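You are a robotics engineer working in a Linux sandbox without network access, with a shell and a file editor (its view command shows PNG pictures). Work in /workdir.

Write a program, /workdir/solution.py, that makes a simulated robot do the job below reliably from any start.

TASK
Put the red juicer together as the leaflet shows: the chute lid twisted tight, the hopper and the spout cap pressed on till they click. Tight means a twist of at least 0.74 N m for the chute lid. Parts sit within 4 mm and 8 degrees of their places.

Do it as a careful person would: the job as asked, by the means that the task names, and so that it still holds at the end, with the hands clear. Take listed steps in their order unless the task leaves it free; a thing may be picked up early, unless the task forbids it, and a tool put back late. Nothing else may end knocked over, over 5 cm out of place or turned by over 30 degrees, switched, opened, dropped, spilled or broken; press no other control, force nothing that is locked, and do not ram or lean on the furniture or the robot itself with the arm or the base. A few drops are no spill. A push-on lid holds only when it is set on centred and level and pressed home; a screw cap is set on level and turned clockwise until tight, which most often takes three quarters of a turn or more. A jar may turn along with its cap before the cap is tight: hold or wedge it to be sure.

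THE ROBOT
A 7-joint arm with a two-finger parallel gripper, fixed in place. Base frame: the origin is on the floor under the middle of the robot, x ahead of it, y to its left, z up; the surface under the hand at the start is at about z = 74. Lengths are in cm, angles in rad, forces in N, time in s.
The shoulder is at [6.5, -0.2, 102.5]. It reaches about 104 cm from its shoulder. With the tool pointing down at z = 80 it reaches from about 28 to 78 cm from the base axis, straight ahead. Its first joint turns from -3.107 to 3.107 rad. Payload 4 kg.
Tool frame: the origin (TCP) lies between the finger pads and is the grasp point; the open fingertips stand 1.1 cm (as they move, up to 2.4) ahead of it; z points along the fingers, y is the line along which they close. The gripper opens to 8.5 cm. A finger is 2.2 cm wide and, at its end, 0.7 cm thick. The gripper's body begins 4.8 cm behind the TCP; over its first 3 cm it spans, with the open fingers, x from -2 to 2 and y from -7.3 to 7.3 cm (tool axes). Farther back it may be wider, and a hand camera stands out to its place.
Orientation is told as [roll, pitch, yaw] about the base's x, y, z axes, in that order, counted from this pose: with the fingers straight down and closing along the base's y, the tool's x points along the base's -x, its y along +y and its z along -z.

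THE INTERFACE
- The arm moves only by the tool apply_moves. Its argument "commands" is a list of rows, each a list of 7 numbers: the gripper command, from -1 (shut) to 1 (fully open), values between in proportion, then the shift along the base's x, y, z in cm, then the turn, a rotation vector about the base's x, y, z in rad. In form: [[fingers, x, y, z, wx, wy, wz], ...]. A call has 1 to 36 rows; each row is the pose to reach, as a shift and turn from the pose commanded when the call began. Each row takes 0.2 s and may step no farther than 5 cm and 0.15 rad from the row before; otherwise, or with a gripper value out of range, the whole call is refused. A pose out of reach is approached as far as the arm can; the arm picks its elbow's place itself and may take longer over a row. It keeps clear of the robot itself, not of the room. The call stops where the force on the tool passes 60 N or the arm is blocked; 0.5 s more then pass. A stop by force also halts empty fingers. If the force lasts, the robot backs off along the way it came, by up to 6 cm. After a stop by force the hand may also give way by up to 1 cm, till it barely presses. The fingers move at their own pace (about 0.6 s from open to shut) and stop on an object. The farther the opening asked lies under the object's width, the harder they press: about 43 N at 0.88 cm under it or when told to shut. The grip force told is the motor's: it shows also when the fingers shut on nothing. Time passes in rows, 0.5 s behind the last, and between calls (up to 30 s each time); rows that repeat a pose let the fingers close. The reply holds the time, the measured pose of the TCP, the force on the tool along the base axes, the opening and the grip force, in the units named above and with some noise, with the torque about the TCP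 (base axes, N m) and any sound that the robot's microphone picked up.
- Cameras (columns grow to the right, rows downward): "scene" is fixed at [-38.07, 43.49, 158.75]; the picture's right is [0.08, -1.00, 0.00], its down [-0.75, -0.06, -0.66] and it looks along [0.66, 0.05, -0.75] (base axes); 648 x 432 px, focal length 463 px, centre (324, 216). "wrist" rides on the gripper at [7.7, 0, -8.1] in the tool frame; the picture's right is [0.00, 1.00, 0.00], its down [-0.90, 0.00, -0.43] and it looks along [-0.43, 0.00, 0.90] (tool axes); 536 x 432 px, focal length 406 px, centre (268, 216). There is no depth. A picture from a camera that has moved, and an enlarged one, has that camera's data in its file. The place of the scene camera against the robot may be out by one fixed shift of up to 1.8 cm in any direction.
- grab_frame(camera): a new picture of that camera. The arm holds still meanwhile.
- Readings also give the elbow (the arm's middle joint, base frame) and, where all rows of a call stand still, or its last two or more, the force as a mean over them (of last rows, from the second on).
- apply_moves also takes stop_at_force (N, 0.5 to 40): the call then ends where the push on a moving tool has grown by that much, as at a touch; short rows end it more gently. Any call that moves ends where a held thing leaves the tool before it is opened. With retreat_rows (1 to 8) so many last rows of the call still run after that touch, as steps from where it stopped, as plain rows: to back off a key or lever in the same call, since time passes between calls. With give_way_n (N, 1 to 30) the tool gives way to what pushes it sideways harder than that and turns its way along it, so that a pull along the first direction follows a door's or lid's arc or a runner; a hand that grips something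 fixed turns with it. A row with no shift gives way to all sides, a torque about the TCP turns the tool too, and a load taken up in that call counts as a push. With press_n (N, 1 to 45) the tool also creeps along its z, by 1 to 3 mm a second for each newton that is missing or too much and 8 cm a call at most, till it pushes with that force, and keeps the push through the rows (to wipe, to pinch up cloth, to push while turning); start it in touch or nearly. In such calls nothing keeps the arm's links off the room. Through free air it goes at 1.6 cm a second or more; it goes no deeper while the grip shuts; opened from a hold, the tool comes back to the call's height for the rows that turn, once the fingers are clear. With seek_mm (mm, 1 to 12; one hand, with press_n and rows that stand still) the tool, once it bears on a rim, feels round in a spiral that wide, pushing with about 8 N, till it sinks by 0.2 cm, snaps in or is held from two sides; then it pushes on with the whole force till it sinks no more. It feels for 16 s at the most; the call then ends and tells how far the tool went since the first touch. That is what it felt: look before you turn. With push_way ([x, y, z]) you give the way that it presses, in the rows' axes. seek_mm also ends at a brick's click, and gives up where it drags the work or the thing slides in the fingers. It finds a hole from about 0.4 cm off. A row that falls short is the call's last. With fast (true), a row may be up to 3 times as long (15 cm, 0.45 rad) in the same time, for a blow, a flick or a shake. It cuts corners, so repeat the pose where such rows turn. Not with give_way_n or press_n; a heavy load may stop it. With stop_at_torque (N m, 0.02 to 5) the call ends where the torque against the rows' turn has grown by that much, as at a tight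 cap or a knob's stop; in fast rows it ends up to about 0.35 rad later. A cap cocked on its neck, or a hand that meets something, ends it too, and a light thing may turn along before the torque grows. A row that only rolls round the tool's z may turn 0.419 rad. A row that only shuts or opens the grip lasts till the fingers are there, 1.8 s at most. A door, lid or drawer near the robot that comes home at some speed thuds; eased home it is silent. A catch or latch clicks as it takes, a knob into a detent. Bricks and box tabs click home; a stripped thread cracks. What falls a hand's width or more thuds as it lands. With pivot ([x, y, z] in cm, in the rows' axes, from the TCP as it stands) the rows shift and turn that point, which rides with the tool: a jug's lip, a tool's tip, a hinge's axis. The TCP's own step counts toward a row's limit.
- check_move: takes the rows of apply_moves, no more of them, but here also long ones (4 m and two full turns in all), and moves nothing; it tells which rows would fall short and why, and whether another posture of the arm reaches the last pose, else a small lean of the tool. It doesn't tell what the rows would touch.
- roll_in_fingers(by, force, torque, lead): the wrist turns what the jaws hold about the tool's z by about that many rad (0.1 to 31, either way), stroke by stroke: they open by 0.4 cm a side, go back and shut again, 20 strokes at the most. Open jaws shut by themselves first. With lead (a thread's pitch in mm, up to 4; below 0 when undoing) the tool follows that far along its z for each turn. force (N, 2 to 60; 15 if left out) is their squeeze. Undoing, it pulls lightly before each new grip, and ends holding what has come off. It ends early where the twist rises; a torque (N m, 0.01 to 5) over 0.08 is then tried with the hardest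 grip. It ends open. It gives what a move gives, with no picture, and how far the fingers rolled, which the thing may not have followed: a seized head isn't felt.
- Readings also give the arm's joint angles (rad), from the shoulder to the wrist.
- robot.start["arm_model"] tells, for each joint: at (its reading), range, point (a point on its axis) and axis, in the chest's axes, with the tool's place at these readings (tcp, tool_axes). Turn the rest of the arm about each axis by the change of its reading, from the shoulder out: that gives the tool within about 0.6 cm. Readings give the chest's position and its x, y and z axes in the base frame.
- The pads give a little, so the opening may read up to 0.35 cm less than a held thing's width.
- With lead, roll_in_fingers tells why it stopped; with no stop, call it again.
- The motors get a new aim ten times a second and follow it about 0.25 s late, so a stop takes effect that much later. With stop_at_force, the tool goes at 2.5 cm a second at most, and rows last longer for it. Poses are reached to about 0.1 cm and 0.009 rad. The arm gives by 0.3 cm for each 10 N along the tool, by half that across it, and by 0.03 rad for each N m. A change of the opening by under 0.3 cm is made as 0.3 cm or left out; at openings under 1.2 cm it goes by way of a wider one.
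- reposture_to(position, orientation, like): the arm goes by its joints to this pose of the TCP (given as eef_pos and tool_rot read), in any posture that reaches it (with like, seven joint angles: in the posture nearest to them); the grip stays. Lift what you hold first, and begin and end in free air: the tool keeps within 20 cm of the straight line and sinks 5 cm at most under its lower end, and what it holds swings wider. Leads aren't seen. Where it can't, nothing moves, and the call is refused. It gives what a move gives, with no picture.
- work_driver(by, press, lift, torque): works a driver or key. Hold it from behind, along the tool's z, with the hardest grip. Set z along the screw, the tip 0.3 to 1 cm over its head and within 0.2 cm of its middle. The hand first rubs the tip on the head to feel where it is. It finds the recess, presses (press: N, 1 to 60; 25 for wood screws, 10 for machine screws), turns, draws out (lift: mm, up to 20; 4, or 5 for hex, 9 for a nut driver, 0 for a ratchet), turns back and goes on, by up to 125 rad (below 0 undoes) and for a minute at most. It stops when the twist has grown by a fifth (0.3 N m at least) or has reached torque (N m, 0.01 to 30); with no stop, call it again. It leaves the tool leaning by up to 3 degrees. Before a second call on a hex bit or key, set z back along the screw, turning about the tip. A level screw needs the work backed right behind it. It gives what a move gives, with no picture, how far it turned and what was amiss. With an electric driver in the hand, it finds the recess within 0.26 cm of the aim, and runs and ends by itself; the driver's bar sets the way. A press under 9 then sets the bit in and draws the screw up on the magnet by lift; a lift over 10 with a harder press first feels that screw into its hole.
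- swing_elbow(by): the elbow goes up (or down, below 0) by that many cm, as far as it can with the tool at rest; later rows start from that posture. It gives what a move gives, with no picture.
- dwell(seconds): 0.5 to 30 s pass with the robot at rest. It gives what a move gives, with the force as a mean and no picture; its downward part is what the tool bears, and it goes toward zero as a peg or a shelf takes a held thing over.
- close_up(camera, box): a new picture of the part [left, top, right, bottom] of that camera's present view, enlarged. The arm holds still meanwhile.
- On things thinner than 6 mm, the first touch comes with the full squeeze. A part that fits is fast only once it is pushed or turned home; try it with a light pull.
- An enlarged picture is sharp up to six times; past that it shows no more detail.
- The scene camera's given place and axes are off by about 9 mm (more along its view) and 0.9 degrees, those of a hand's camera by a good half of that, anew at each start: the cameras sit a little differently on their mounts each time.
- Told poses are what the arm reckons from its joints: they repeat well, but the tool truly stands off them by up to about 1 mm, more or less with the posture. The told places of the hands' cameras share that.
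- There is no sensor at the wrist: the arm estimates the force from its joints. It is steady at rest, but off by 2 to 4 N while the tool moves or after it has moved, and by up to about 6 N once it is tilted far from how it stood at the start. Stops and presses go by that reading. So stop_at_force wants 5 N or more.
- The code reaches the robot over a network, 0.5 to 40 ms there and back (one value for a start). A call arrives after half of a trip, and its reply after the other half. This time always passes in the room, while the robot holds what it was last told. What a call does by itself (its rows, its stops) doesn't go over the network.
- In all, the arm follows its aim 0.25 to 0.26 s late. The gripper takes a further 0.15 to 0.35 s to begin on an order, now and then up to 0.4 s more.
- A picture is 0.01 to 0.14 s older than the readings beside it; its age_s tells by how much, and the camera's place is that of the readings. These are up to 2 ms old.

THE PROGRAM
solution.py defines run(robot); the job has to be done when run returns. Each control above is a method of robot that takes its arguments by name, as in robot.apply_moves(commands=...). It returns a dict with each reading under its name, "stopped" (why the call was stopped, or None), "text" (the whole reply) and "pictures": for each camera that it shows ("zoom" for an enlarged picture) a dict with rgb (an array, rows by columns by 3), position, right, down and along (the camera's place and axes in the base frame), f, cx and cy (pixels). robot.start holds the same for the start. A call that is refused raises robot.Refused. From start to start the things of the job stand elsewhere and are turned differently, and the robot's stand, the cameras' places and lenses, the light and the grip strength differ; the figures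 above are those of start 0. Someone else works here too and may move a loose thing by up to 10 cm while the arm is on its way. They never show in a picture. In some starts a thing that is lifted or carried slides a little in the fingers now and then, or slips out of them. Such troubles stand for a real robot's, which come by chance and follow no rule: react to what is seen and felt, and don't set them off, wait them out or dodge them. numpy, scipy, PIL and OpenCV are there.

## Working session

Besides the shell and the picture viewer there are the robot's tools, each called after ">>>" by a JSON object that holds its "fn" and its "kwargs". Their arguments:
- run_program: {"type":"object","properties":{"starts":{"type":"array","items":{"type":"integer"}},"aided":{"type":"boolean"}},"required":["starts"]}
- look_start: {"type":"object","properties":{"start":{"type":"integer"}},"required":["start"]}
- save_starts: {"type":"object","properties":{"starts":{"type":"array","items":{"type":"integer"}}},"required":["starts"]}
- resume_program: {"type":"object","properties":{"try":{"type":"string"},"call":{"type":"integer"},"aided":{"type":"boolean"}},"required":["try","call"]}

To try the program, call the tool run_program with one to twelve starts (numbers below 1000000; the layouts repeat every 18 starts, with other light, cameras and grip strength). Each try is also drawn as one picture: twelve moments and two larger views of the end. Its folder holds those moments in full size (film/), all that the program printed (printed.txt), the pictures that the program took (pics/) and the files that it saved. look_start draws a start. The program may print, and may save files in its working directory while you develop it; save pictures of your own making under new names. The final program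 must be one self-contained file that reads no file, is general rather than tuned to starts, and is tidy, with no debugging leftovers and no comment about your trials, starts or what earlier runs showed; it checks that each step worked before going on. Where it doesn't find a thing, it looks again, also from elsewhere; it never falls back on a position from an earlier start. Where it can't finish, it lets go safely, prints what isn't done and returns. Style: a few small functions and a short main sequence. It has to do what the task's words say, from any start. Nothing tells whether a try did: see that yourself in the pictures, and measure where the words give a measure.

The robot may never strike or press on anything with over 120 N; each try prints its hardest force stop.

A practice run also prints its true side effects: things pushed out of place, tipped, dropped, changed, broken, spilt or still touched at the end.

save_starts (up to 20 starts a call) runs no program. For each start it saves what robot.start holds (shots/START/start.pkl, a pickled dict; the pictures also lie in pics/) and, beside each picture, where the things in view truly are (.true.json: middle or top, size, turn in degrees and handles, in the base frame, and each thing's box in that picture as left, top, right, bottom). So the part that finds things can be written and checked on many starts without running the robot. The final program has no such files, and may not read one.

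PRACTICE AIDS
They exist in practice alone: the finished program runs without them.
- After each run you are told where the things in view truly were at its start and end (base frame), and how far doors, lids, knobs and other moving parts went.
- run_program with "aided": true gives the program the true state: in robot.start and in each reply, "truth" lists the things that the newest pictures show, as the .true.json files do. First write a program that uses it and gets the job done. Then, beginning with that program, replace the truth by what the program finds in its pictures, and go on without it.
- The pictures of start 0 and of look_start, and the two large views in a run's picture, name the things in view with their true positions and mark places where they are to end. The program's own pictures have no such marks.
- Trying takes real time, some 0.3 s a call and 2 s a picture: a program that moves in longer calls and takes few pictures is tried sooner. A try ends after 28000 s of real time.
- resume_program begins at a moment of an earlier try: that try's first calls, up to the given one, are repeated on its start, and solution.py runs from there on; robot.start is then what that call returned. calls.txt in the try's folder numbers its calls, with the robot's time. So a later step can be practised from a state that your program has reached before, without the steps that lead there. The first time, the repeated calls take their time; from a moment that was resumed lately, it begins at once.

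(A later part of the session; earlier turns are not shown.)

>>> {"fn": "run_program", "kwargs": {"starts": [11,12,14,16,17,18,21,23,25,28,31,35], "aided": true}}

```text
start 11: the program ran to its end; ended at 405 s after 335 calls; force stops 0; side effects: none; picture: runs/021_start11/film.png
truly, at the start (base frame, cm): motor base middle [33.0, 46.9, 82.2], turned -45.0 degrees; juice beaker middle [35.5, 68.2, 78.8], turned 136.0 degrees; pulp beaker middle [45.0, 58.4, 78.8], turned 164.0 degrees; froth sieve middle [56.9, 45.7, 75.5], turned -123.0 degrees; shaft seal middle [53.3, 37.4, 74.7], turned 55.0 degrees; juicing bowl middle [12.2, 80.5, 77.6], turned 46.0 degrees; wiper cage middle [12.0, 60.3, 76.5], turned -39.0 degrees; cone strainer middle [21.7, 69.2, 76.8], turned -42.0 degrees; screw auger middle [78.8, 48.9, 78.4], turned 5.0 degrees; food pusher middle [61.4, 19.6, 79.6], turned -49.0 degrees; spout cap middle [20.8, 45.5, 75.0], turned 65.0 degrees; chute lid middle [69.2, 32.7, 79.6], turned -69.0 degrees; feed hopper middle [48.3, 24.4, 76.2], turned 47.0 degrees
truly, at the end (base frame, cm): motor base middle [37.4, 43.2, 82.2], turned -44.0 degrees; juice beaker middle [28.9, 51.4, 79.4], turned 86.0 degrees; pulp beaker middle [45.9, 35.0, 79.4], turned -144.0 degrees; froth sieve middle [28.9, 51.4, 84.1], turned -124.0 degrees; juicing bowl middle [37.4, 43.1, 90.1], turned -43.0 degrees; food pusher middle [37.5, 43.3, 102.7], turned -43.0 degrees; spout cap middle [30.0, 50.4, 90.6], turned 27.0 degrees; chute lid middle [37.5, 43.3, 98.1], turned -164.0 degrees; feed hopper middle [37.5, 43.3, 104.7], turned 47.0 degrees
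truly, parts that move: green tray right inner wall turns from 90 (shut) to 0 (open) degrees: -0 at the start, -0 to -0 on the way, -0 at the end; green tray right wall top turns from 90 (shut) to 0 (open) degrees: -0 at the start, -0 to -0 on the way, -0 at the end; green tray right outer wall turns from 90 (shut) to 0 (open) degrees: 0 at the start, 0 to 0 on the way, 0 at the end; green tray right back ear turns from 90 (shut) to 0 (open) degrees: 0 at the start, 0 to 0 on the way, 0 at the end
   MOVED motor base [33.0, 46.9, 82.2] -> [37.4, 43.2, 82.2] -44.0 0 at hover juice beaker
BASE SHIFT
   in hand off juicing bowl lifted [0.43 0.38 0.09] 1
   cap push 10.6 H 11.9 V 10.8 dz 0.02 dx 0.32
   lid turned 2.00 peak 1.06
END t 405.1

start 12: the program ran to its end; ended at 383 s after 330 calls; force stops 0; side effects: none; picture: runs/021_start12/film.png
truly, at the start (base frame, cm): motor base middle [31.1, 39.4, 82.2], turned -41.0 degrees; juice beaker middle [37.3, 60.9, 78.8], turned 140.0 degrees; pulp beaker middle [54.8, 28.8, 78.8], turned 136.0 degrees; froth sieve middle [60.2, 51.5, 75.5], turned 64.0 degrees; shaft seal middle [58.9, 9.7, 74.7], turned -58.0 degrees; juicing bowl middle [9.8, 72.0, 77.6], turned 45.0 degrees; wiper cage middle [16.5, 59.2, 76.5], turned 40.0 degrees; cone strainer middle [26.2, 67.8, 76.8], turned 51.0 degrees; screw auger middle [45.0, 49.6, 78.4], turned -68.0 degrees; food pusher middle [63.8, 19.6, 79.6], turned 83.0 degrees; spout cap middle [7.7, 54.0, 75.0], turned 144.0 degrees; chute lid middle [71.9, 32.2, 79.6], turned 149.0 degrees; feed hopper middle [45.5, 18.5, 76.2], turned 47.0 degrees
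truly, at the end (base frame, cm): motor base middle [31.1, 39.4, 82.2], turned -42.0 degrees; juice beaker middle [22.3, 47.1, 79.4], turned 119.0 degrees; pulp beaker middle [40.1, 31.7, 79.4], turned 128.0 degrees; froth sieve middle [22.3, 47.1, 84.1], turned 20.0 degrees; juicing bowl middle [30.9, 39.3, 90.1], turned -41.0 degrees; food pusher middle [31.0, 39.4, 102.7], turned 80.0 degrees; spout cap middle [23.1, 46.2, 90.6], turned 90.0 degrees; chute lid middle [31.0, 39.4, 98.1], turned 57.0 degrees; feed hopper middle [31.0, 39.4, 104.7], turned 49.0 degrees
truly, parts that move: green tray right inner wall turns from 90 (shut) to 0 (open) degrees: -0 at the start, -0 to -0 on the way, -0 at the end; green tray right wall top turns from 90 (shut) to 0 (open) degrees: -0 at the start, -0 to -0 on the way, -0 at the end; green tray right front ear turns from 90 (shut) to 0 (open) degrees: -0 at the start, -0 to -0 on the way, -0 at the end
   cap push 10.6 H 10.4 V 9.6 dz 0.03 dx 0.21
   lid turned 1.75 peak 1.17
END t 382.8

start 14: the program ran to its end; ended at 409 s after 336 calls; force stops 0; side effects: none; picture: runs/021_start14/film.png
truly, at the start (base frame, cm): motor base middle [45.8, 20.4, 82.2], turned -92.0 degrees; juice beaker middle [63.9, 21.7, 78.8], turned 89.0 degrees; pulp beaker middle [56.8, -3.6, 78.8], turned -156.0 degrees; froth sieve middle [82.2, 2.8, 75.5], turned -166.0 degrees; shaft seal middle [74.6, -6.0, 74.7], turned 121.0 degrees; juicing bowl middle [47.3, 60.2, 77.6], turned 9.0 degrees; wiper cage middle [41.0, 44.3, 76.5], turned -88.0 degrees; cone strainer middle [61.6, 43.5, 76.8], turned -110.0 degrees; screw auger middle [67.7, 9.1, 78.4], turned 83.0 degrees; food pusher middle [42.6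, -16.8, 79.6], turned -87.0 degrees; spout cap middle [34.8, 21.4, 75.0], turned -16.0 degrees; chute lid middle [54.8, -18.5, 79.6], turned 11.0 degrees; feed hopper middle [39.9, -2.7, 76.2], turned -3.0 degrees
truly, at the end (base frame, cm): motor base middle [45.8, 20.4, 82.2], turned -92.0 degrees; juice beaker middle [46.2, 32.2, 79.4], turned 88.0 degrees; pulp beaker middle [45.4, 8.6, 79.4], turned -152.0 degrees; froth sieve middle [46.3, 32.2, 84.1], turned -122.0 degrees; juicing bowl middle [45.6, 20.3, 90.1], turned -91.0 degrees; food pusher middle [45.7, 20.2, 102.7], turned -92.0 degrees; spout cap middle [46.1, 30.7, 90.6], turned -92.0 degrees; chute lid middle [45.8, 20.3, 98.1], turned -83.0 degrees; feed hopper middle [45.8, 20.3, 104.7], turned -2.0 degrees
truly, parts that move: green tray right inner wall turns from 90 (shut) to 0 (open) degrees: -0 at the start, -0 to -0 on the way, -0 at the end; green tray right wall top turns from 90 (shut) to 0 (open) degrees: -0 at the start, -0 to -0 on the way, -0 at the end; green tray right outer wall turns from 90 (shut) to 0 (open) degrees: 0 at the start, 0 to 0 on the way, 0 at the end; green tray right back ear turns from 90 (shut) to 0 (open) degrees: 0 at the start, 0 to 0 on the way, 0 at the end
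   cap push 9.0 H 10.7 V 8.3 dz -0.01 dx 0.25
   lid turned 2.54 peak 0.93
END t 409.0

start 16: the program ran to its end; ended at 420 s after 346 calls; force stops 0; side effects: none; picture: runs/021_start16/film.png
truly, at the start (base frame, cm): motor base middle [28.1, 47.8, 82.2], turned -44.0 degrees; juice beaker middle [27.3, 78.2, 78.8], turned 129.0 degrees; pulp beaker middle [50.3, 52.8, 78.8], turned 69.0 degrees; froth sieve middle [31.0, 65.7, 75.5], turned 114.0 degrees; shaft seal middle [71.3, 45.8, 74.7], turned -112.0 degrees; juicing bowl middle [5.1, 79.7, 77.6], turned 42.0 degrees; wiper cage middle [6.6, 61.1, 76.5], turned -43.0 degrees; cone strainer middle [16.1, 68.8, 76.8], turned -36.0 degrees; screw auger middle [59.3, 41.8, 78.4], turned -147.0 degrees; food pusher middle [48.7, 14.2, 79.6], turned 98.0 degrees; spout cap middle [18.5, 39.5, 75.0], turned -178.0 degrees; chute lid middle [57.9, 24.8, 79.6], turned 43.0 degrees; feed hopper middle [40.0, 24.0, 76.2], turned 133.0 degrees
truly, at the end (base frame, cm): motor base middle [28.1, 47.8, 82.2], turned -44.0 degrees; juice beaker middle [19.8, 55.8, 79.4], turned 43.0 degrees; pulp beaker middle [36.6, 39.6, 79.4], turned 71.0 degrees; froth sieve middle [19.8, 55.9, 84.1], turned 113.0 degrees; juicing bowl middle [28.0, 47.6, 90.1], turned -43.0 degrees; food pusher middle [28.0, 47.8, 102.7], turned 96.0 degrees; spout cap middle [20.6, 54.9, 90.6], turned 146.0 degrees; chute lid middle [28.1, 47.8, 98.1], turned -43.0 degrees; feed hopper middle [28.1, 47.8, 104.7], turned 135.0 degrees
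truly, parts that move: green tray right inner wall turns from 90 (shut) to 0 (open) degrees: -0 at the start, -0 to -0 on the way, -0 at the end; green tray right wall top turns from 90 (shut) to 0 (open) degrees: -0 at the start, -0 to -0 on the way, -0 at the end; green tray right outer wall turns from 90 (shut) to 0 (open) degrees: 0 at the start, 0 to 0 on the way, 0 at the end; green tray right back ear turns from 90 (shut) to 0 (open) degrees: 0 at the start, 0 to 0 on the way, 0 at the end
   in hand off juice beaker above [-0.21  0.21  0.76] 2
   MOVED pulp beaker [50.3, 52.8, 78.8] -> [46.9, 57.6, 78.8] 69.0 0 at hover pulp beaker
TROUBLE the pulp beaker is not where it was
   in hand off juicing bowl lifted [0.18 0.61 0.12] 1
   cap push 9.8 H 10.7 V 9.3 dz -0.01 dx 0.32
   lid turned 2.05 peak 1.18
END t 419.5

start 17: the program ran to its end; ended at 394 s after 344 calls; force stops 0; side effects: none; picture: runs/021_start17/film.png
truly, at the start (base frame, cm): motor base middle [33.0, 32.7, 82.2], turned -45.0 degrees; juice beaker middle [36.5, 52.0, 78.8], turned 179.0 degrees; pulp beaker middle [53.2, 31.5, 78.8], turned 43.0 degrees; froth sieve middle [63.6, 49.3, 75.5], turned -77.0 degrees; shaft seal middle [56.8, -2.6, 74.7], turned -101.0 degrees; juicing bowl middle [6.9, 63.0, 77.6], turned 56.0 degrees; wiper cage middle [17.1, 49.5, 76.5], turned -44.0 degrees; cone strainer middle [45.5, 44.5, 76.8], turned 44.0 degrees; screw auger middle [76.5, 28.6, 78.4], turned -75.0 degrees; food pusher middle [53.6, 6.4, 79.6], turned -52.0 degrees; spout cap middle [32.3, 17.2, 75.0], turned -15.0 degrees; chute lid middle [65.6, 12.5, 79.6], turned 48.0 degrees; feed hopper middle [43.6, 10.5, 76.2], turned -140.0 degrees
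truly, at the end (base frame, cm): motor base middle [33.0, 32.7, 82.2], turned -45.0 degrees; juice beaker middle [24.6, 41.1, 79.4], turned -175.0 degrees; pulp beaker middle [41.3, 24.3, 79.4], turned 44.0 degrees; froth sieve middle [24.6, 41.2, 84.1], turned -104.0 degrees; juicing bowl middle [33.0, 32.7, 90.1], turned -45.0 degrees; food pusher middle [33.1, 32.8, 102.7], turned -55.0 degrees; spout cap middle [25.7, 40.1, 90.6], turned -53.0 degrees; chute lid middle [33.1, 32.8, 98.1], turned -44.0 degrees; feed hopper middle [33.1, 32.8, 104.7], turned -144.0 degrees
truly, parts that move: green tray right inner wall turns from 90 (shut) to 0 (open) degrees: -0 at the start, -0 to -0 on the way, -0 at the end; green tray right wall top turns from 90 (shut) to 0 (open) degrees: -0 at the start, -0 to -0 on the way, -0 at the end; green tray right outer wall turns from 90 (shut) to 0 (open) degrees: 0 at the start, 0 to 0 on the way, 0 at the end; green tray right back ear turns from 90 (shut) to 0 (open) degrees: 0 at the start, 0 to 0 on the way, 0 at the end; green tray right front ear turns from 90 (shut) to 0 (open) degrees: -0 at the start, -0 to -0 on the way, -0 at the end
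   cap push 10.6 H 11.5 V 9.1 dz -0.03 dx 0.32
   lid turned 2.50 peak 1.02
END t 393.5

start 18: the program ran to its end; ended at 455 s after 395 calls; force stops 0; side effects: none; picture: runs/021_start18/film.png
truly, at the start (base frame, cm): motor base middle [26.0, 39.8, 82.2], turned -45.0 degrees; juice beaker middle [33.7, 56.2, 78.8], turned 15.0 degrees; pulp beaker middle [41.1, 43.9, 78.8], turned 143.0 degrees; froth sieve middle [66.6, 34.0, 75.5], turned 1.0 degrees; shaft seal middle [51.3, 39.3, 74.7], turned 144.0 degrees; juicing bowl middle [-1.1, 67.0, 77.6], turned 46.0 degrees; wiper cage middle [6.6, 54.3, 76.5], turned -40.0 degrees; cone strainer middle [19.6, 67.2, 76.8], turned -54.0 degrees; screw auger middle [52.7, 50.5, 78.4], turned 134.0 degrees; food pusher middle [45.8, 10.6, 79.6], turned -17.0 degrees; spout cap middle [12.7, 38.8, 75.0], turned -153.0 degrees; chute lid middle [59.2, 20.0, 79.6], turned -125.0 degrees; feed hopper middle [39.1, 19.0, 76.2], turned 48.0 degrees
truly, at the end (base frame, cm): motor base middle [26.0, 39.8, 82.2], turned -45.0 degrees; juice beaker middle [17.7, 48.2, 79.4], turned 15.0 degrees; pulp beaker middle [34.3, 31.4, 79.4], turned 116.0 degrees; froth sieve middle [17.7, 48.3, 84.1], turned 15.0 degrees; juicing bowl middle [25.9, 39.7, 90.1], turned -45.0 degrees; food pusher middle [26.0, 39.9, 102.7], turned -14.0 degrees; spout cap middle [18.7, 47.2, 90.6], turned 155.0 degrees; chute lid middle [26.1, 39.8, 98.1], turned 143.0 degrees; feed hopper middle [26.1, 39.8, 104.7], turned 46.0 degrees
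truly, parts that move: green tray right inner wall turns from 90 (shut) to 0 (open) degrees: -0 at the start, -0 to -0 on the way, -0 at the end; green tray right wall top turns from 90 (shut) to 0 (open) degrees: -0 at the start, -0 to -0 on the way, -0 at the end; green tray right outer wall turns from 90 (shut) to 0 (open) degrees: 0 at the start, 0 to 0 on the way, 0 at the end; green tray right front ear turns from 90 (shut) to 0 (open) degrees: -0 at the start, -0 to -0 on the way, -0 at the end; green tray right back ear turns from 90 (shut) to 0 (open) degrees: 0 at the start, 0 to 0 on the way, 0 at the end
TROUBLE the arm was stopped: stopped in row 7: the held thing left the tool; the commanded pose is now the measured one
   cap push 11.4 H 12.5 V 10.8 dz 0.11 dx 0.15
TROUBLE the arm was stopped: stopped in row 8: the held thing left the tool; the commanded pose is now the measured one
   lid turned 2.50 peak 0.97
END t 455.3

start 21: the program ran to its end; ended at 389 s after 334 calls; force stops 0; side effects: none; picture: runs/021_start21/film.png
truly, at the start (base frame, cm): motor base middle [26.0, 46.9, 82.2], turned -45.0 degrees; juice beaker middle [29.1, 68.6, 78.8], turned -54.0 degrees; pulp beaker middle [46.1, 48.7, 78.8], turned 178.0 degrees; froth sieve middle [36.4, 57.4, 75.5], turned 78.0 degrees; shaft seal middle [48.9, 10.3, 74.7], turned -76.0 degrees; juicing bowl middle [1.3, 76.2, 77.6], turned 45.0 degrees; wiper cage middle [6.2, 61.0, 76.5], turned -45.0 degrees; cone strainer middle [14.9, 70.6, 76.8], turned -32.0 degrees; screw auger middle [60.7, 40.8, 78.4], turned 139.0 degrees; food pusher middle [45.4, 17.8, 79.6], turned -6.0 degrees; spout cap middle [11.9, 46.7, 75.0], turned -30.0 degrees; chute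 lid middle [55.7, 24.4, 79.6], turned 47.0 degrees; feed hopper middle [39.2, 27.6, 76.2], turned 49.0 degrees
truly, at the end (base frame, cm): motor base middle [26.0, 46.9, 82.2], turned -45.0 degrees; juice beaker middle [17.6, 55.2, 79.4], turned -126.0 degrees; pulp beaker middle [34.4, 38.5, 79.4], turned 174.0 degrees; froth sieve middle [17.5, 55.2, 84.1], turned 105.0 degrees; juicing bowl middle [25.9, 46.7, 90.1], turned -45.0 degrees; food pusher middle [26.1, 46.7, 102.7], turned -12.0 degrees; spout cap middle [18.7, 54.1, 90.6], turned -84.0 degrees; chute lid middle [26.1, 46.8, 98.1], turned -44.0 degrees; feed hopper middle [26.1, 46.8, 104.7], turned 45.0 degrees
truly, parts that move: green tray right inner wall turns from 90 (shut) to 0 (open) degrees: -0 at the start, -0 to -0 on the way, -0 at the end; green tray right back ear turns from 90 (shut) to 0 (open) degrees: 0 at the start, 0 to 0 on the way, 0 at the end; green tray right wall top turns from 90 (shut) to 0 (open) degrees: -0 at the start, -0 to -0 on the way, -0 at the end; green tray right outer wall turns from 90 (shut) to 0 (open) degrees: 0 at the start, 0 to 0 on the way, 0 at the end
   in hand off juicing bowl lifted [ 0.17  0.55 -0.03] 1
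   cap push 10.6 H 9.5 V 9.6 dz 0.06 dx 0.13
   lid turned 2.45 peak 0.96
   in hand off food pusher above [ 0.07 -0.05 -1.82] 1
END t 389.0

start 23: the program ran to its end; ended at 413 s after 360 calls; force stops 0; side effects: none; picture: runs/021_start23/film.png
truly, at the start (base frame, cm): motor base middle [36.6, 36.3, 82.2], turned -45.0 degrees; juice beaker middle [37.9, 53.6, 78.8], turned -133.0 degrees; pulp beaker middle [64.0, 38.4, 78.8], turned 43.0 degrees; froth sieve middle [58.1, 25.3, 75.5], turned -40.0 degrees; shaft seal middle [61.5, 1.0, 74.7], turned 99.0 degrees; juicing bowl middle [12.0, 64.4, 77.6], turned 45.0 degrees; wiper cage middle [16.7, 49.8, 76.5], turned -47.0 degrees; cone strainer middle [31.5, 63.5, 76.8], turned 20.0 degrees; screw auger middle [48.1, 47.5, 78.4], turned -32.0 degrees; food pusher middle [63.0, 10.9, 79.6], turned -78.0 degrees; spout cap middle [24.1, 34.9, 75.0], turned 26.0 degrees; chute lid middle [79.7, 32.0, 79.6], turned 89.0 degrees; feed hopper middle [48.6, 16.1, 76.2], turned 43.0 degrees
truly, at the end (base frame, cm): motor base middle [36.6, 36.3, 82.2], turned -45.0 degrees; juice beaker middle [28.3, 44.7, 79.4], turned -135.0 degrees; pulp beaker middle [44.9, 27.9, 79.4], turned 84.0 degrees; froth sieve middle [28.3, 44.6, 84.1], turned -36.0 degrees; juicing bowl middle [36.3, 36.2, 90.1], turned -44.0 degrees; food pusher middle [36.6, 36.2, 102.7], turned -76.0 degrees; spout cap middle [29.1, 43.6, 90.6], turned -23.0 degrees; chute lid middle [36.5, 36.3, 98.1], turned 6.0 degrees; feed hopper middle [36.5, 36.3, 104.7], turned 44.0 degrees
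truly, parts that move: green tray right inner wall turns from 90 (shut) to 0 (open) degrees: -0 at the start, -0 to -0 on the way, -0 at the end; green tray right wall top turns from 90 (shut) to 0 (open) degrees: -0 at the start, -0 to -0 on the way, -0 at the end; green tray right outer wall turns from 90 (shut) to 0 (open) degrees: 0 at the start, 0 to 0 on the way, 0 at the end; green tray right back ear turns from 90 (shut) to 0 (open) degrees: 0 at the start, 0 to 0 on the way, 0 at the end
   cap push 10.6 H 12.9 V 9.5 dz 0.01 dx 0.16
   found screw auger [0.17 0.   0.  ]
   lid turned 1.70 peak 1.22
TROUBLE the arm was stopped: stopped in row 11: the held thing left the tool; the commanded pose is now the measured one
END t 413.1

start 25: the program ran to its end; ended at 410 s after 345 calls; force stops 0; side effects: none; picture: runs/021_start25/film.png
truly, at the start (base frame, cm): motor base middle [22.9, 37.7, 82.2], turned -45.0 degrees; juice beaker middle [55.8, 47.1, 78.8], turned -42.0 degrees; pulp beaker middle [38.7, 41.8, 78.8], turned -72.0 degrees; froth sieve middle [42.5, 55.4, 75.5], turned -126.0 degrees; shaft seal middle [44.2, 11.0, 74.7], turned -98.0 degrees; juicing bowl middle [-0.2, 67.9, 77.6], turned 46.0 degrees; wiper cage middle [6.2, 53.9, 76.5], turned -45.0 degrees; cone strainer middle [17.7, 65.2, 76.8], turned 170.0 degrees; screw auger middle [49.0, 29.6, 78.4], turned 106.0 degrees; food pusher middle [68.1, 26.3, 79.6], turned 113.0 degrees; spout cap middle [27.5, 50.7, 75.0], turned 44.0 degrees; chute lid middle [56.8, 15.2, 79.6], turned 40.0 degrees; feed hopper middle [39.4, 20.1, 76.2], turned 34.0 degrees
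truly, at the end (base frame, cm): motor base middle [22.9, 37.7, 82.2], turned -45.0 degrees; juice beaker middle [14.6, 46.1, 79.4], turned -55.0 degrees; pulp beaker middle [31.3, 29.3, 79.4], turned -75.0 degrees; froth sieve middle [14.7, 46.2, 84.1], turned -125.0 degrees; juicing bowl middle [22.8, 37.5, 90.1], turned -45.0 degrees; food pusher middle [23.0, 37.6, 102.7], turned 116.0 degrees; spout cap middle [15.7, 45.0, 90.6], turned -25.0 degrees; chute lid middle [23.0, 37.6, 98.1], turned -55.0 degrees; feed hopper middle [23.0, 37.6, 104.7], turned 38.0 degrees
truly, parts that move: green tray right inner wall turns from 90 (shut) to 0 (open) degrees: -0 at the start, -0 to -0 on the way, -0 at the end; green tray right wall top turns from 90 (shut) to 0 (open) degrees: -0 at the start, -0 to -0 on the way, -0 at the end; green tray right front ear turns from 90 (shut) to 0 (open) degrees: -0 at the start, -0 to -0 on the way, -0 at the end
   found shaft seal [-0.08  0.15  0.  ]
   cap push 9.8 H 10.8 V 9.0 dz -0.01 dx 0.16
   lid turned 1.85 peak 1.13
END t 409.7

start 28: the program ran to its end; ended at 391 s after 339 calls; force stops 0; side effects: none; picture: runs/021_start28/film.png
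truly, at the start (base frame, cm): motor base middle [40.1, 32.7, 82.2], turned -45.0 degrees; juice beaker middle [43.0, 50.6, 78.8], turned -48.0 degrees; pulp beaker middle [52.0, 39.3, 78.8], turned 50.0 degrees; juicing bowl middle [22.1, 68.8, 77.6], turned -136.0 degrees; wiper cage middle [19.2, 44.9, 76.5], turned -43.0 degrees; cone strainer middle [32.7, 58.0, 76.8], turned -43.0 degrees; screw auger middle [66.3, 41.8, 78.4], turned 128.0 degrees; food pusher middle [59.6, 3.6, 79.6], turned -121.0 degrees; spout cap middle [25.7, 32.9, 75.0], turned -88.0 degrees; chute lid middle [70.3, 9.7, 79.6], turned 39.0 degrees; feed hopper middle [54.5, 14.9, 76.2], turned 44.0 degrees; green tray right inner wall middle [7.7, 69.4, 74.1], turned to -0.0 degrees (shut 90.0, open 0.0)
truly, at the end (base frame, cm): motor base middle [40.1, 32.7, 82.2], turned -45.0 degrees; juice beaker middle [31.8, 41.1, 79.4], turned -45.0 degrees; pulp beaker middle [48.3, 24.4, 79.4], turned 16.0 degrees; froth sieve middle [31.7, 41.1, 84.1], turned -15.0 degrees; juicing bowl middle [40.0, 32.7, 90.1], turned -44.0 degrees; food pusher middle [40.3, 32.8, 102.7], turned -125.0 degrees; spout cap middle [32.8, 40.1, 90.6], turned -53.0 degrees; chute lid middle [40.2, 32.8, 98.1], turned -54.0 degrees; feed hopper middle [40.2, 32.8, 104.7], turned 44.0 degrees
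truly, parts that move: green tray right inner wall turns from 90 (shut) to 0 (open) degrees: -0 at the start, -0 to -0 on the way, -0 at the end; green tray right back ear turns from 90 (shut) to 0 (open) degrees: 0 at the start, 0 to 0 on the way, 0 at the end; green tray right wall top turns from 90 (shut) to 0 (open) degrees: -0 at the start, -0 to -0 on the way, -0 at the end; green tray right outer wall turns from 90 (shut) to 0 (open) degrees: 0 at the start, 0 to 0 on the way, 0 at the end; green tray right front ear turns from 90 (shut) to 0 (open) degrees: -0 at the start, -0 to -0 on the way, -0 at the end
   cap push 10.6 H 11.0 V 8.1 dz 0.02 dx 0.10
   lid turned 1.90 peak 1.15
END t 390.7

start 31: the program ran to its end; ended at 407 s after 357 calls; force stops 0; side effects: none; picture: runs/021_start31/film.png
truly, at the start (base frame, cm): motor base middle [48.3, 14.4, 82.2], turned -89.0 degrees; juice beaker middle [62.8, 24.8, 78.8], turned 127.0 degrees; pulp beaker middle [62.5, 3.6, 78.8], turned -96.0 degrees; froth sieve middle [79.9, -10.1, 75.5], turned 79.0 degrees; shaft seal middle [66.7, -12.4, 74.7], turned -58.0 degrees; juicing bowl middle [54.0, 52.1, 77.6], turned 0.0 degrees; wiper cage middle [46.3, 38.5, 76.5], turned -94.0 degrees; cone strainer middle [74.1, 39.8, 76.8], turned -56.0 degrees; screw auger middle [77.2, 1.8, 78.4], turned 137.0 degrees; food pusher middle [57.0, -10.6, 79.6], turned 83.0 degrees; spout cap middle [58.5, 16.3, 75.0], turned 93.0 degrees; chute lid middle [56.8, -23.1, 79.6], turned 173.0 degrees; feed hopper middle [46.0, -8.8, 76.2], turned -1.0 degrees
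truly, at the end (base frame, cm): motor base middle [48.3, 14.4, 82.2], turned -89.0 degrees; juice beaker middle [48.1, 26.3, 79.4], turned 131.0 degrees; pulp beaker middle [48.5, 2.6, 79.4], turned -89.0 degrees; froth sieve middle [48.1, 26.4, 84.1], turned 41.0 degrees; juicing bowl middle [48.1, 14.4, 90.1], turned -88.0 degrees; food pusher middle [48.3, 14.5, 102.7], turned 82.0 degrees; spout cap middle [48.0, 24.8, 90.6], turned 142.0 degrees; chute lid middle [48.4, 14.4, 98.1], turned 80.0 degrees; feed hopper middle [48.4, 14.4, 104.7], turned 1.0 degrees
truly, parts that move: green tray right inner wall turns from 90 (shut) to 0 (open) degrees: -0 at the start, -0 to -0 on the way, -0 at the end; green tray right wall top turns from 90 (shut) to 0 (open) degrees: -0 at the start, -0 to -0 on the way, -0 at the end; green tray right front ear turns from 90 (shut) to 0 (open) degrees: -0 at the start, -0 to -0 on the way, -0 at the end; green tray right back ear turns from 90 (shut) to 0 (open) degrees: 0 at the start, 0 to 0 on the way, 0 at the end
   cap push 9.0 H 10.5 V 8.5 dz -0.00 dx 0.35
   lid turned 2.36 peak 1.04
   found feed hopper [-0.08  0.15  0.  ]
END t 407.3

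start 35: the program ran to its end; ended at 252 s after 208 calls; force stops 0; side effects: none; picture: runs/021_start35/film.png
truly, at the start (base frame, cm): motor base middle [33.0, 32.7, 82.2], turned -45.0 degrees; juice beaker middle [36.5, 52.0, 78.8], turned 179.0 degrees; pulp beaker middle [53.2, 31.5, 78.8], turned 43.0 degrees; froth sieve middle [63.6, 49.3, 75.5], turned -77.0 degrees; shaft seal middle [56.8, -2.6, 74.7], turned -101.0 degrees; juicing bowl middle [6.9, 63.0, 77.6], turned 56.0 degrees; wiper cage middle [17.1, 49.5, 76.5], turned -44.0 degrees; cone strainer middle [45.5, 44.5, 76.8], turned 44.0 degrees; screw auger middle [76.5, 28.6, 78.4], turned -75.0 degrees; food pusher middle [53.6, 6.4, 79.6], turned -52.0 degrees; spout cap middle [32.3, 17.2, 75.0], turned -15.0 degrees; chute lid middle [65.6, 12.5, 79.6], turned 48.0 degrees; feed hopper middle [43.6, 10.5, 76.2], turned -140.0 degrees
truly, at the end (base frame, cm): motor base middle [33.0, 32.7, 82.2], turned -45.0 degrees; juice beaker middle [24.6, 41.0, 79.4], turned -175.0 degrees; pulp beaker middle [41.5, 24.3, 79.4], turned 44.0 degrees; froth sieve middle [24.7, 41.0, 84.1], turned -105.0 degrees; shaft seal middle [33.1, 32.7, 87.2], turned -106.0 degrees; juicing bowl middle [33.0, 32.5, 90.1], turned -45.0 degrees; wiper cage middle [33.1, 32.8, 90.1], turned -45.0 degrees; cone strainer middle [39.3, 46.0, 76.8], turned 28.0 degrees; screw auger middle [76.5, 28.6, 78.4], turned -75.0 degrees; food pusher middle [53.6, 6.4, 79.6], turned -52.0 degrees; spout cap middle [25.8, 40.0, 90.6], turned -54.0 degrees; chute lid middle [65.6, 12.5, 79.6], turned 48.0 degrees; feed hopper middle [43.6, 10.5, 76.2], turned -140.0 degrees; red juicer leaflet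 middle [48.4, 76.8, 87.3], turned -40.0 degrees
truly, parts that move: green tray right inner wall turns from 90 (shut) to 0 (open) degrees: -0 at the start, -0 to -0 on the way, -0 at the end; green tray right wall top turns from 90 (shut) to 0 (open) degrees: -0 at the start, -0 to -0 on the way, -0 at the end; green tray right outer wall turns from 90 (shut) to 0 (open) degrees: 0 at the start, 0 to 0 on the way, 0 at the end; green tray right back ear turns from 90 (shut) to 0 (open) degrees: 0 at the start, 0 to 0 on the way, 0 at the end
   cap push 9.8 H 12.4 V 6.7 dz -0.04 dx 0.19
TROUBLE the arm was stopped: stopped in row 7: the held thing left the tool; the commanded pose is now the measured one
TIPPED
```

```bash
cd /workdir && ls && cat build.sh && cat src/a_model.py src/b_plan.py
```

```text
__pycache__
ba.py
build.sh
cal0.npy
exp.py
lib0.py
meas.py
old
ortho.py
ov.py
ov2.py
ov3.py
pics
rel.py
runs
rz.py
shots
solution.py
src
start0
t_plan.py
tools.py
cat src/a_model.py src/b_plan.py src/c_arm.py "$@" > solution.py
"""Put the red juicer together as its leaflet shows. Lengths in cm, angles in rad."""
from dataclasses import dataclass

import cv2
import numpy as np
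from scipy.ndimage import gaussian_filter, map_coordinates
from scipy.optimize import least_squares
from scipy.spatial.transform import Rotation

# ---------------------------------------------------------------- the juicer

TABLE = 74.0
BASE = "motor base"


@dataclass
class Grasp:
    """How a part is held: across its axis, or by its wall where an offset is given."""
    top: float            # height of the upper end of the contact
    depth: float          # how far the fingers reach down from there
    width: float          # opening that is read when they hold
    play: float           # how much wider they open to come near
    offset: float = 0.0   # radius of the wall
    lean: float = 0.0     # slope of the wall
    squeeze: float = 0.0  # opening asked for the hold


@dataclass
class Step:
    """Where a part goes."""
    parent: str
    place: tuple          # of its foot, in the parent's frame
    grasp: Grasp
    turns: int = 36       # in how many ways round it fits
    drop: float = 0.0     # let go this much higher, as the fingers do not fit into the bowl


STEPS = {
    "juice beaker": Step(BASE, (-11.8, 0, 0.6), Grasp(9.5, 3.0, 7.9, 0.6)),
    "pulp beaker": Step(BASE, (11.8, 0, 0.6), Grasp(9.5, 3.0, 7.9, 0.6)),
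    "froth sieve": Step("juice beaker", (0, 0, 7.9), Grasp(3.1, 1.1, 7.2, 1.3)),
    "shaft seal": Step(BASE, (0, 0, 12.5), Grasp(1.4, 1.15, 3.05, 2.0, squeeze=2.9)),
    "juicing bowl": Step(BASE, (0, 0, 12.5), Grasp(7.2, 3.0, 0.45, 2.3, offset=5.74), turns=1),
    "spout cap": Step("juicing bowl", (-10.4, 0, 3.0), Grasp(1.8, 1.45, 2.35, 1.9)),
    "wiper cage": Step("juicing bowl", (0, 0, 1.1), Grasp(5.0, 0.9, 0.5, 2.0, offset=5.12), turns=2, drop=2.15),
    "cone strainer": Step("juicing bowl", (0, 0, 1.1), Grasp(5.6, 0.9, 0.5, 1.8, offset=4.23, lean=0.26), drop=1.4),
    "screw auger": Step(BASE, (0, 0, 14.0), Grasp(8.6, 2.1, 1.9, 2.6)),
    "chute lid": Step("juicing bowl", (0, 0, 6.3), Grasp(11.2, 3.6, 5.5, 2.1)),
    "feed hopper": Step("chute lid", (0, 0, 10.1), Grasp(4.4, 1.0, 0.5, 1.6, offset=4.87)),
    "food pusher": Step("feed hopper", (0, 0, -5.4), Grasp(11.0, 2.9, 3.0, 2.5)),
}

# The room that each part takes up, as upright posts: place along its x, radius, height.
POSTS = {
    BASE: [(0, 6.9, 13.3), (0, 0.7, 16.5), (-11.8, 4.3, 1.0), (11.8, 4.3, 1.0)],
    "juice beaker": [(0, 4.0, 9.5)],
    "pulp beaker": [(0, 4.0, 9.5)],
    "froth sieve": [(0, 4.35, 3.1)],
    "shaft seal": [(0, 1.6, 1.4)],
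    "juicing bowl": [(0, 5.9, 7.2), (-10.4, 1.2, 4.2), (-7.5, 1.1, 2.9), (7.5, 2.0, 4.0), (10, 2.0, 4.0)],
    "spout cap": [(0, 1.25, 2.1)],
    "wiper cage": [(0, 5.35, 5.0)],
    "cone strainer": [(0, 4.45, 5.6)],
    "screw auger": [(0, 3.75, 6.0), (0, 1.0, 8.8)],
    "chute lid": [(0, 6.3, 2.0), (0, 4.5, 3.3), (0, 2.7, 11.2)],
    "feed hopper": [(0, 5.1, 4.4)],
    "food pusher": [(0, 2.8, 7.6), (0, 1.5, 11.2)],
}


class Trouble(Exception):
    """A step did not go as it should."""


# ---------------------------------------------------------------- poses

UP = np.array([0.0, 0.0, 1.0])
FINGERS_DOWN = np.diag([-1.0, 1.0, -1.0, 1.0])
TURNS = np.arange(36) * np.pi / 18


def frame(position=(0, 0, 0), roll=0.0, pitch=0.0, yaw=0.0):
    """A 4 x 4 pose from a place and turns about x, y and z; from arrays, an array of them."""
    angles = np.stack(np.broadcast_arrays(roll, pitch, yaw), -1)
    pose = np.tile(np.eye(4), np.broadcast_shapes(np.shape(position)[:-1], angles.shape[:-1]) + (1, 1))
    pose[..., :3, :3] = Rotation.from_euler("xyz", angles.reshape(-1, 3)).as_matrix().reshape(angles.shape + (3,))
    pose[..., :3, 3] = position
    return pose


def raised(pose, by):
    return frame(by * UP) @ pose


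def backed(hand, by):
    return hand @ frame(-by * UP)


def placed(pose, points):
    return np.asarray(points) @ pose[:3, :3].T + pose[:3, 3]


def heading(pose):
    return np.arctan2(pose[1, 0], pose[0, 0])


def unit(vectors):
    return vectors / np.linalg.norm(vectors, axis=-1, keepdims=True)


# ---------------------------------------------------------------- reach and clearance

SHOULDER = np.array([6.0, 0.0, 102.5])
UPPER_ARM, FOREARM, WRIST_TO_TCP = 42.1, 31.4, 30.95


def tip_ahead(width):
    """How far the fingertips stand ahead of the TCP at this opening."""
    return 2.4 - 1.3 * (width / 8.5) ** 2


def wrist_and_forearm(hands):
    """For tool poses: the wrist's place from the shoulder, and the forearm's direction with the elbow up."""
    wrist = hands[..., :3, 3] - WRIST_TO_TCP * hands[..., :3, 2] - SHOULDER
    span = np.linalg.norm(wrist, axis=-1, keepdims=True)
    droop = np.arccos(np.clip((span ** 2 + FOREARM ** 2 - UPPER_ARM ** 2) / (2 * span * FOREARM), -1, 1))
    slope = np.arcsin(wrist[..., 2:] / span) - droop
    return wrist, np.cos(slope) * unit(wrist * [1, 1, 0]) + np.sin(slope) * UP


def reachable(hands):
    """Whether the arm gets to these tool poses with its joints clear of their ends."""
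    wrist, forearm = wrist_and_forearm(hands)
    bend = np.arccos((forearm * hands[..., :3, 2]).sum(-1))
    hinge = unit(np.cross(forearm, hands[..., :3, 2]))
    roll = np.arccos(np.clip(-(hinge * hands[..., :3, 1]).sum(-1), -1, 1))
    span, away = np.linalg.norm(wrist, axis=-1), np.linalg.norm(wrist[..., :2], axis=-1)
    return (span < 71.5) & (span > 27) & (away > 17) & (bend > 0.35) & (bend < 1.92) & (roll < 2.6)


def hand_balls(width):
    """The hand, its camera and the wrist as balls (x, y, z, radius) in the tool frame."""
    side, tip = width / 2, tip_ahead(width)
    half = [(0.5, side + 0.4, tip - 0.7, 0.7), (-0.5, side + 0.4, tip - 0.7, 0.7),
            (0, side + 0.4, tip - 2.4, 1.2), (0, side + 1.3, tip - 5.2, 2.0),
            (0, 4.6 + side / 6, -7.0, 2.0), (6.0, 2.5, -16.0, 2.6)]
    middle = [(0, 0, -8.0, 3.2), (8.3, 0, -9.4, 2.3), (-5.3, 0, -11.5, 2.3)]
    middle += [(0, 0, -back, 4.6) for back in (13, 19, 25, 31)]
    return np.array(half + [(x, -y, z, r) for x, y, z, r in half] + middle)


def laden_balls(name, grip):
    """The balls of the hand and of the foot of the part that it holds."""
    foot = [(x + (radius - 1) * np.cos(a), (radius - 1) * np.sin(a), 1.0)
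            for x, radius, _ in POSTS[name] for a in TURNS[::3 if radius > 3 else 9]]
    foot = np.c_[placed(np.linalg.inv(grip), foot), np.ones(len(foot))]
    return np.vstack([hand_balls(STEPS[name].grasp.width), foot])


def clearance(hands, balls, posts):
    """For each tool pose: the least gap of the balls and the forearm to upright posts (x, y, radius, top)."""
    wrist, forearm = wrist_and_forearm(hands)
    arm = (SHOULDER + wrist)[..., None, :] - np.array([[8.0], [16], [24], [32]]) * forearm[..., None, :]
    centres = np.einsum("...ij,bj->...bi", hands[..., :3, :3], balls[:, :3]) + hands[..., None, :3, 3]
    x, y, z = np.moveaxis(np.concatenate([centres, arm], -2), -1, 0)[..., None]
    beside, above = np.hypot(x - posts[:, 0], y - posts[:, 1]) - posts[:, 2], z - posts[:, 3]
    gaps = np.hypot(beside.clip(0), above.clip(0)) + np.maximum(beside, above).clip(None, 0)
    return (gaps.min(-1, initial=99) - np.r_[balls[:, 3], [5.5] * 4]).min(-1)


def coordinates(hands):
    """Place, roll, pitch and yaw of tool poses; the yaw is counted within the wrist's range."""
    angles = Rotation.from_matrix((hands @ FINGERS_DOWN)[..., :3, :3]).as_euler("xyz")
    wrist, _ = wrist_and_forearm(hands)
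    bearing = np.arctan2(wrist[..., 1], wrist[..., 0])
    angles[..., 2] = bearing - (bearing - angles[..., 2]) % (2 * np.pi)
    return np.concatenate([hands[..., :3, 3], angles], -1)


def poses(coords):
    """The reverse of coordinates."""
    return frame(coords[..., :3], *np.moveaxis(coords[..., 3:], -1, 0)) @ FINGERS_DOWN


def route(start, goal, balls, posts, walls):
    """Tool poses that go up, straight across and down, as low as clears everything; or None."""
    first, last = coordinates(start), coordinates(goal)
    share = np.linspace(0, 1, 25)
    heights = np.arange(min(first[2], last[2]), 130, 1.0)
    options = []
    for begin, end in ((0, 1), (0.4, 1), (0, 0.6), (0.8, 1), (0, 0.2), (0.4, 0.6)):
        line = first + share[:, None] * (last - first)
        line[:, 3:] = first[3:] + np.clip((share - begin) / (end - begin), 0, 1)[:, None] * (last - first)[3:]
        grid = np.repeat(line[:, None], len(heights), 1)
        grid[..., 2] = heights
        lowest = np.where(clearance(poses(grid), balls, posts) < 1.5, heights + 1, heights[0]).max(1)
        lowest[[0, -1]] = np.maximum(lowest[[0, -1]], line[[0, -1], 2])
        lowest = np.maximum.reduce([lowest, np.r_[0, lowest[:-1]], np.r_[lowest[1:], 0]])
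        line[:, 2] = np.minimum(np.maximum.accumulate(lowest), np.maximum.accumulate(lowest[::-1])[::-1])
        hands = poses(line)
        if reachable(hands)[2:].all():
            gaps = clearance(hands, balls, walls)
            squeeze = min(3.0, gaps[0], gaps[-1]) - gaps.min()
            options.append((squeeze, [*hands, goal]))
            if squeeze < 0.3:
                break
    return min(options, key=lambda option: option[0])[1] if options else None


def grip_pose(grasp, yaw, pitch=0.0, side=1):
    """The tool's pose in the frame of the part that it holds."""
    depth = (grasp.depth - 1.1 * abs(np.sin(pitch))) / np.cos(pitch)
    contact = frame((0, side * grasp.offset, grasp.top), roll=-side * grasp.lean)
    return backed(frame(yaw=yaw) @ contact @ frame(pitch=pitch) @ FINGERS_DOWN, tip_ahead(grasp.width) - depth)


def rating(ways, balls, posts, walls):
    """The cost of each of several ways (pose along the way, way, 4, 4): low where there is room."""
    gap = clearance(ways, balls, posts).min(0)
    cost = -gap.clip(None, 2.5) - clearance(ways, balls, walls).min(0).clip(-6, 4)
    return np.where(reachable(ways).all(0) & (gap > 0.3), cost, np.inf)


def grip_options(name, pose, seat, rise, posts, posts_at_seat, walls):
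    """Pairs of a grip and the seat turned to suit it, best first."""
    step, options = STEPS[name], []
    grasp = step.grasp
    fits = (np.arange(36)[:, None] - np.arange(36)) % (36 // step.turns) == 0
    if step.turns == 1:
        fits &= abs(np.cos(TURNS))[:, None] > 0.6
    for pitch in np.radians(np.arange(-36, 43, 6)):
        for side in (1, -1) if grasp.offset else (1,):
            grips = grip_pose(grasp, TURNS, pitch, side)
            take, put = pose @ grips, raised(seat, step.drop) @ grips
            balls = hand_balls(grasp.width + grasp.play)
            to_take = rating(np.array([take, backed(take, 4), backed(take, 9), raised(take, 14)]), balls, posts, walls)
            to_put = rating(np.array([put, raised(put, rise + 1), raised(backed(put, 7), 2)]), balls, posts_at_seat, walls)
            yaw_take, yaw_put = coordinates(take)[:, 5], coordinates(put)[:, 5]
            cost = (to_take + 0.15 * abs(yaw_take + 2.3))[:, None] + to_put + 0.15 * abs(yaw_put + 2.3)
            cost += 8 * abs(pitch) + 0.3 * abs(yaw_take[:, None] - yaw_put)
            options += [(cost[i, j], grips[i], TURNS[j] - TURNS[i]) for i, j in np.argwhere(fits & np.isfinite(cost))]
    return [(grip, seat @ frame(yaw=turn)) for _, grip, turn in sorted(options, key=lambda option: option[0])[:40]]


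def viewpoint(mount, target, distance, posts, walls, yaw, pitch):
    """A free tool pose, near this yaw and pitch, whose camera looks at the target from that far."""
    yaws, pitches = (grid.ravel() for grid in np.meshgrid(TURNS - np.pi, np.arange(-0.2, 1.1, 0.1)))
    hands = frame(pitch=pitches, yaw=yaw + yaws) @ FINGERS_DOWN
    hands[:, :3, 3] = target - (hands @ mount @ [0, 0, distance, 1])[:, :3]
    cost = rating(hands[None], hand_balls(8.5), posts, walls) + 2 * abs(yaws) + 6 * abs(pitches - pitch)
    if np.isinf(cost.min()):
        raise Trouble("there is no place to look from")
    return hands[cost.argmin()]
```

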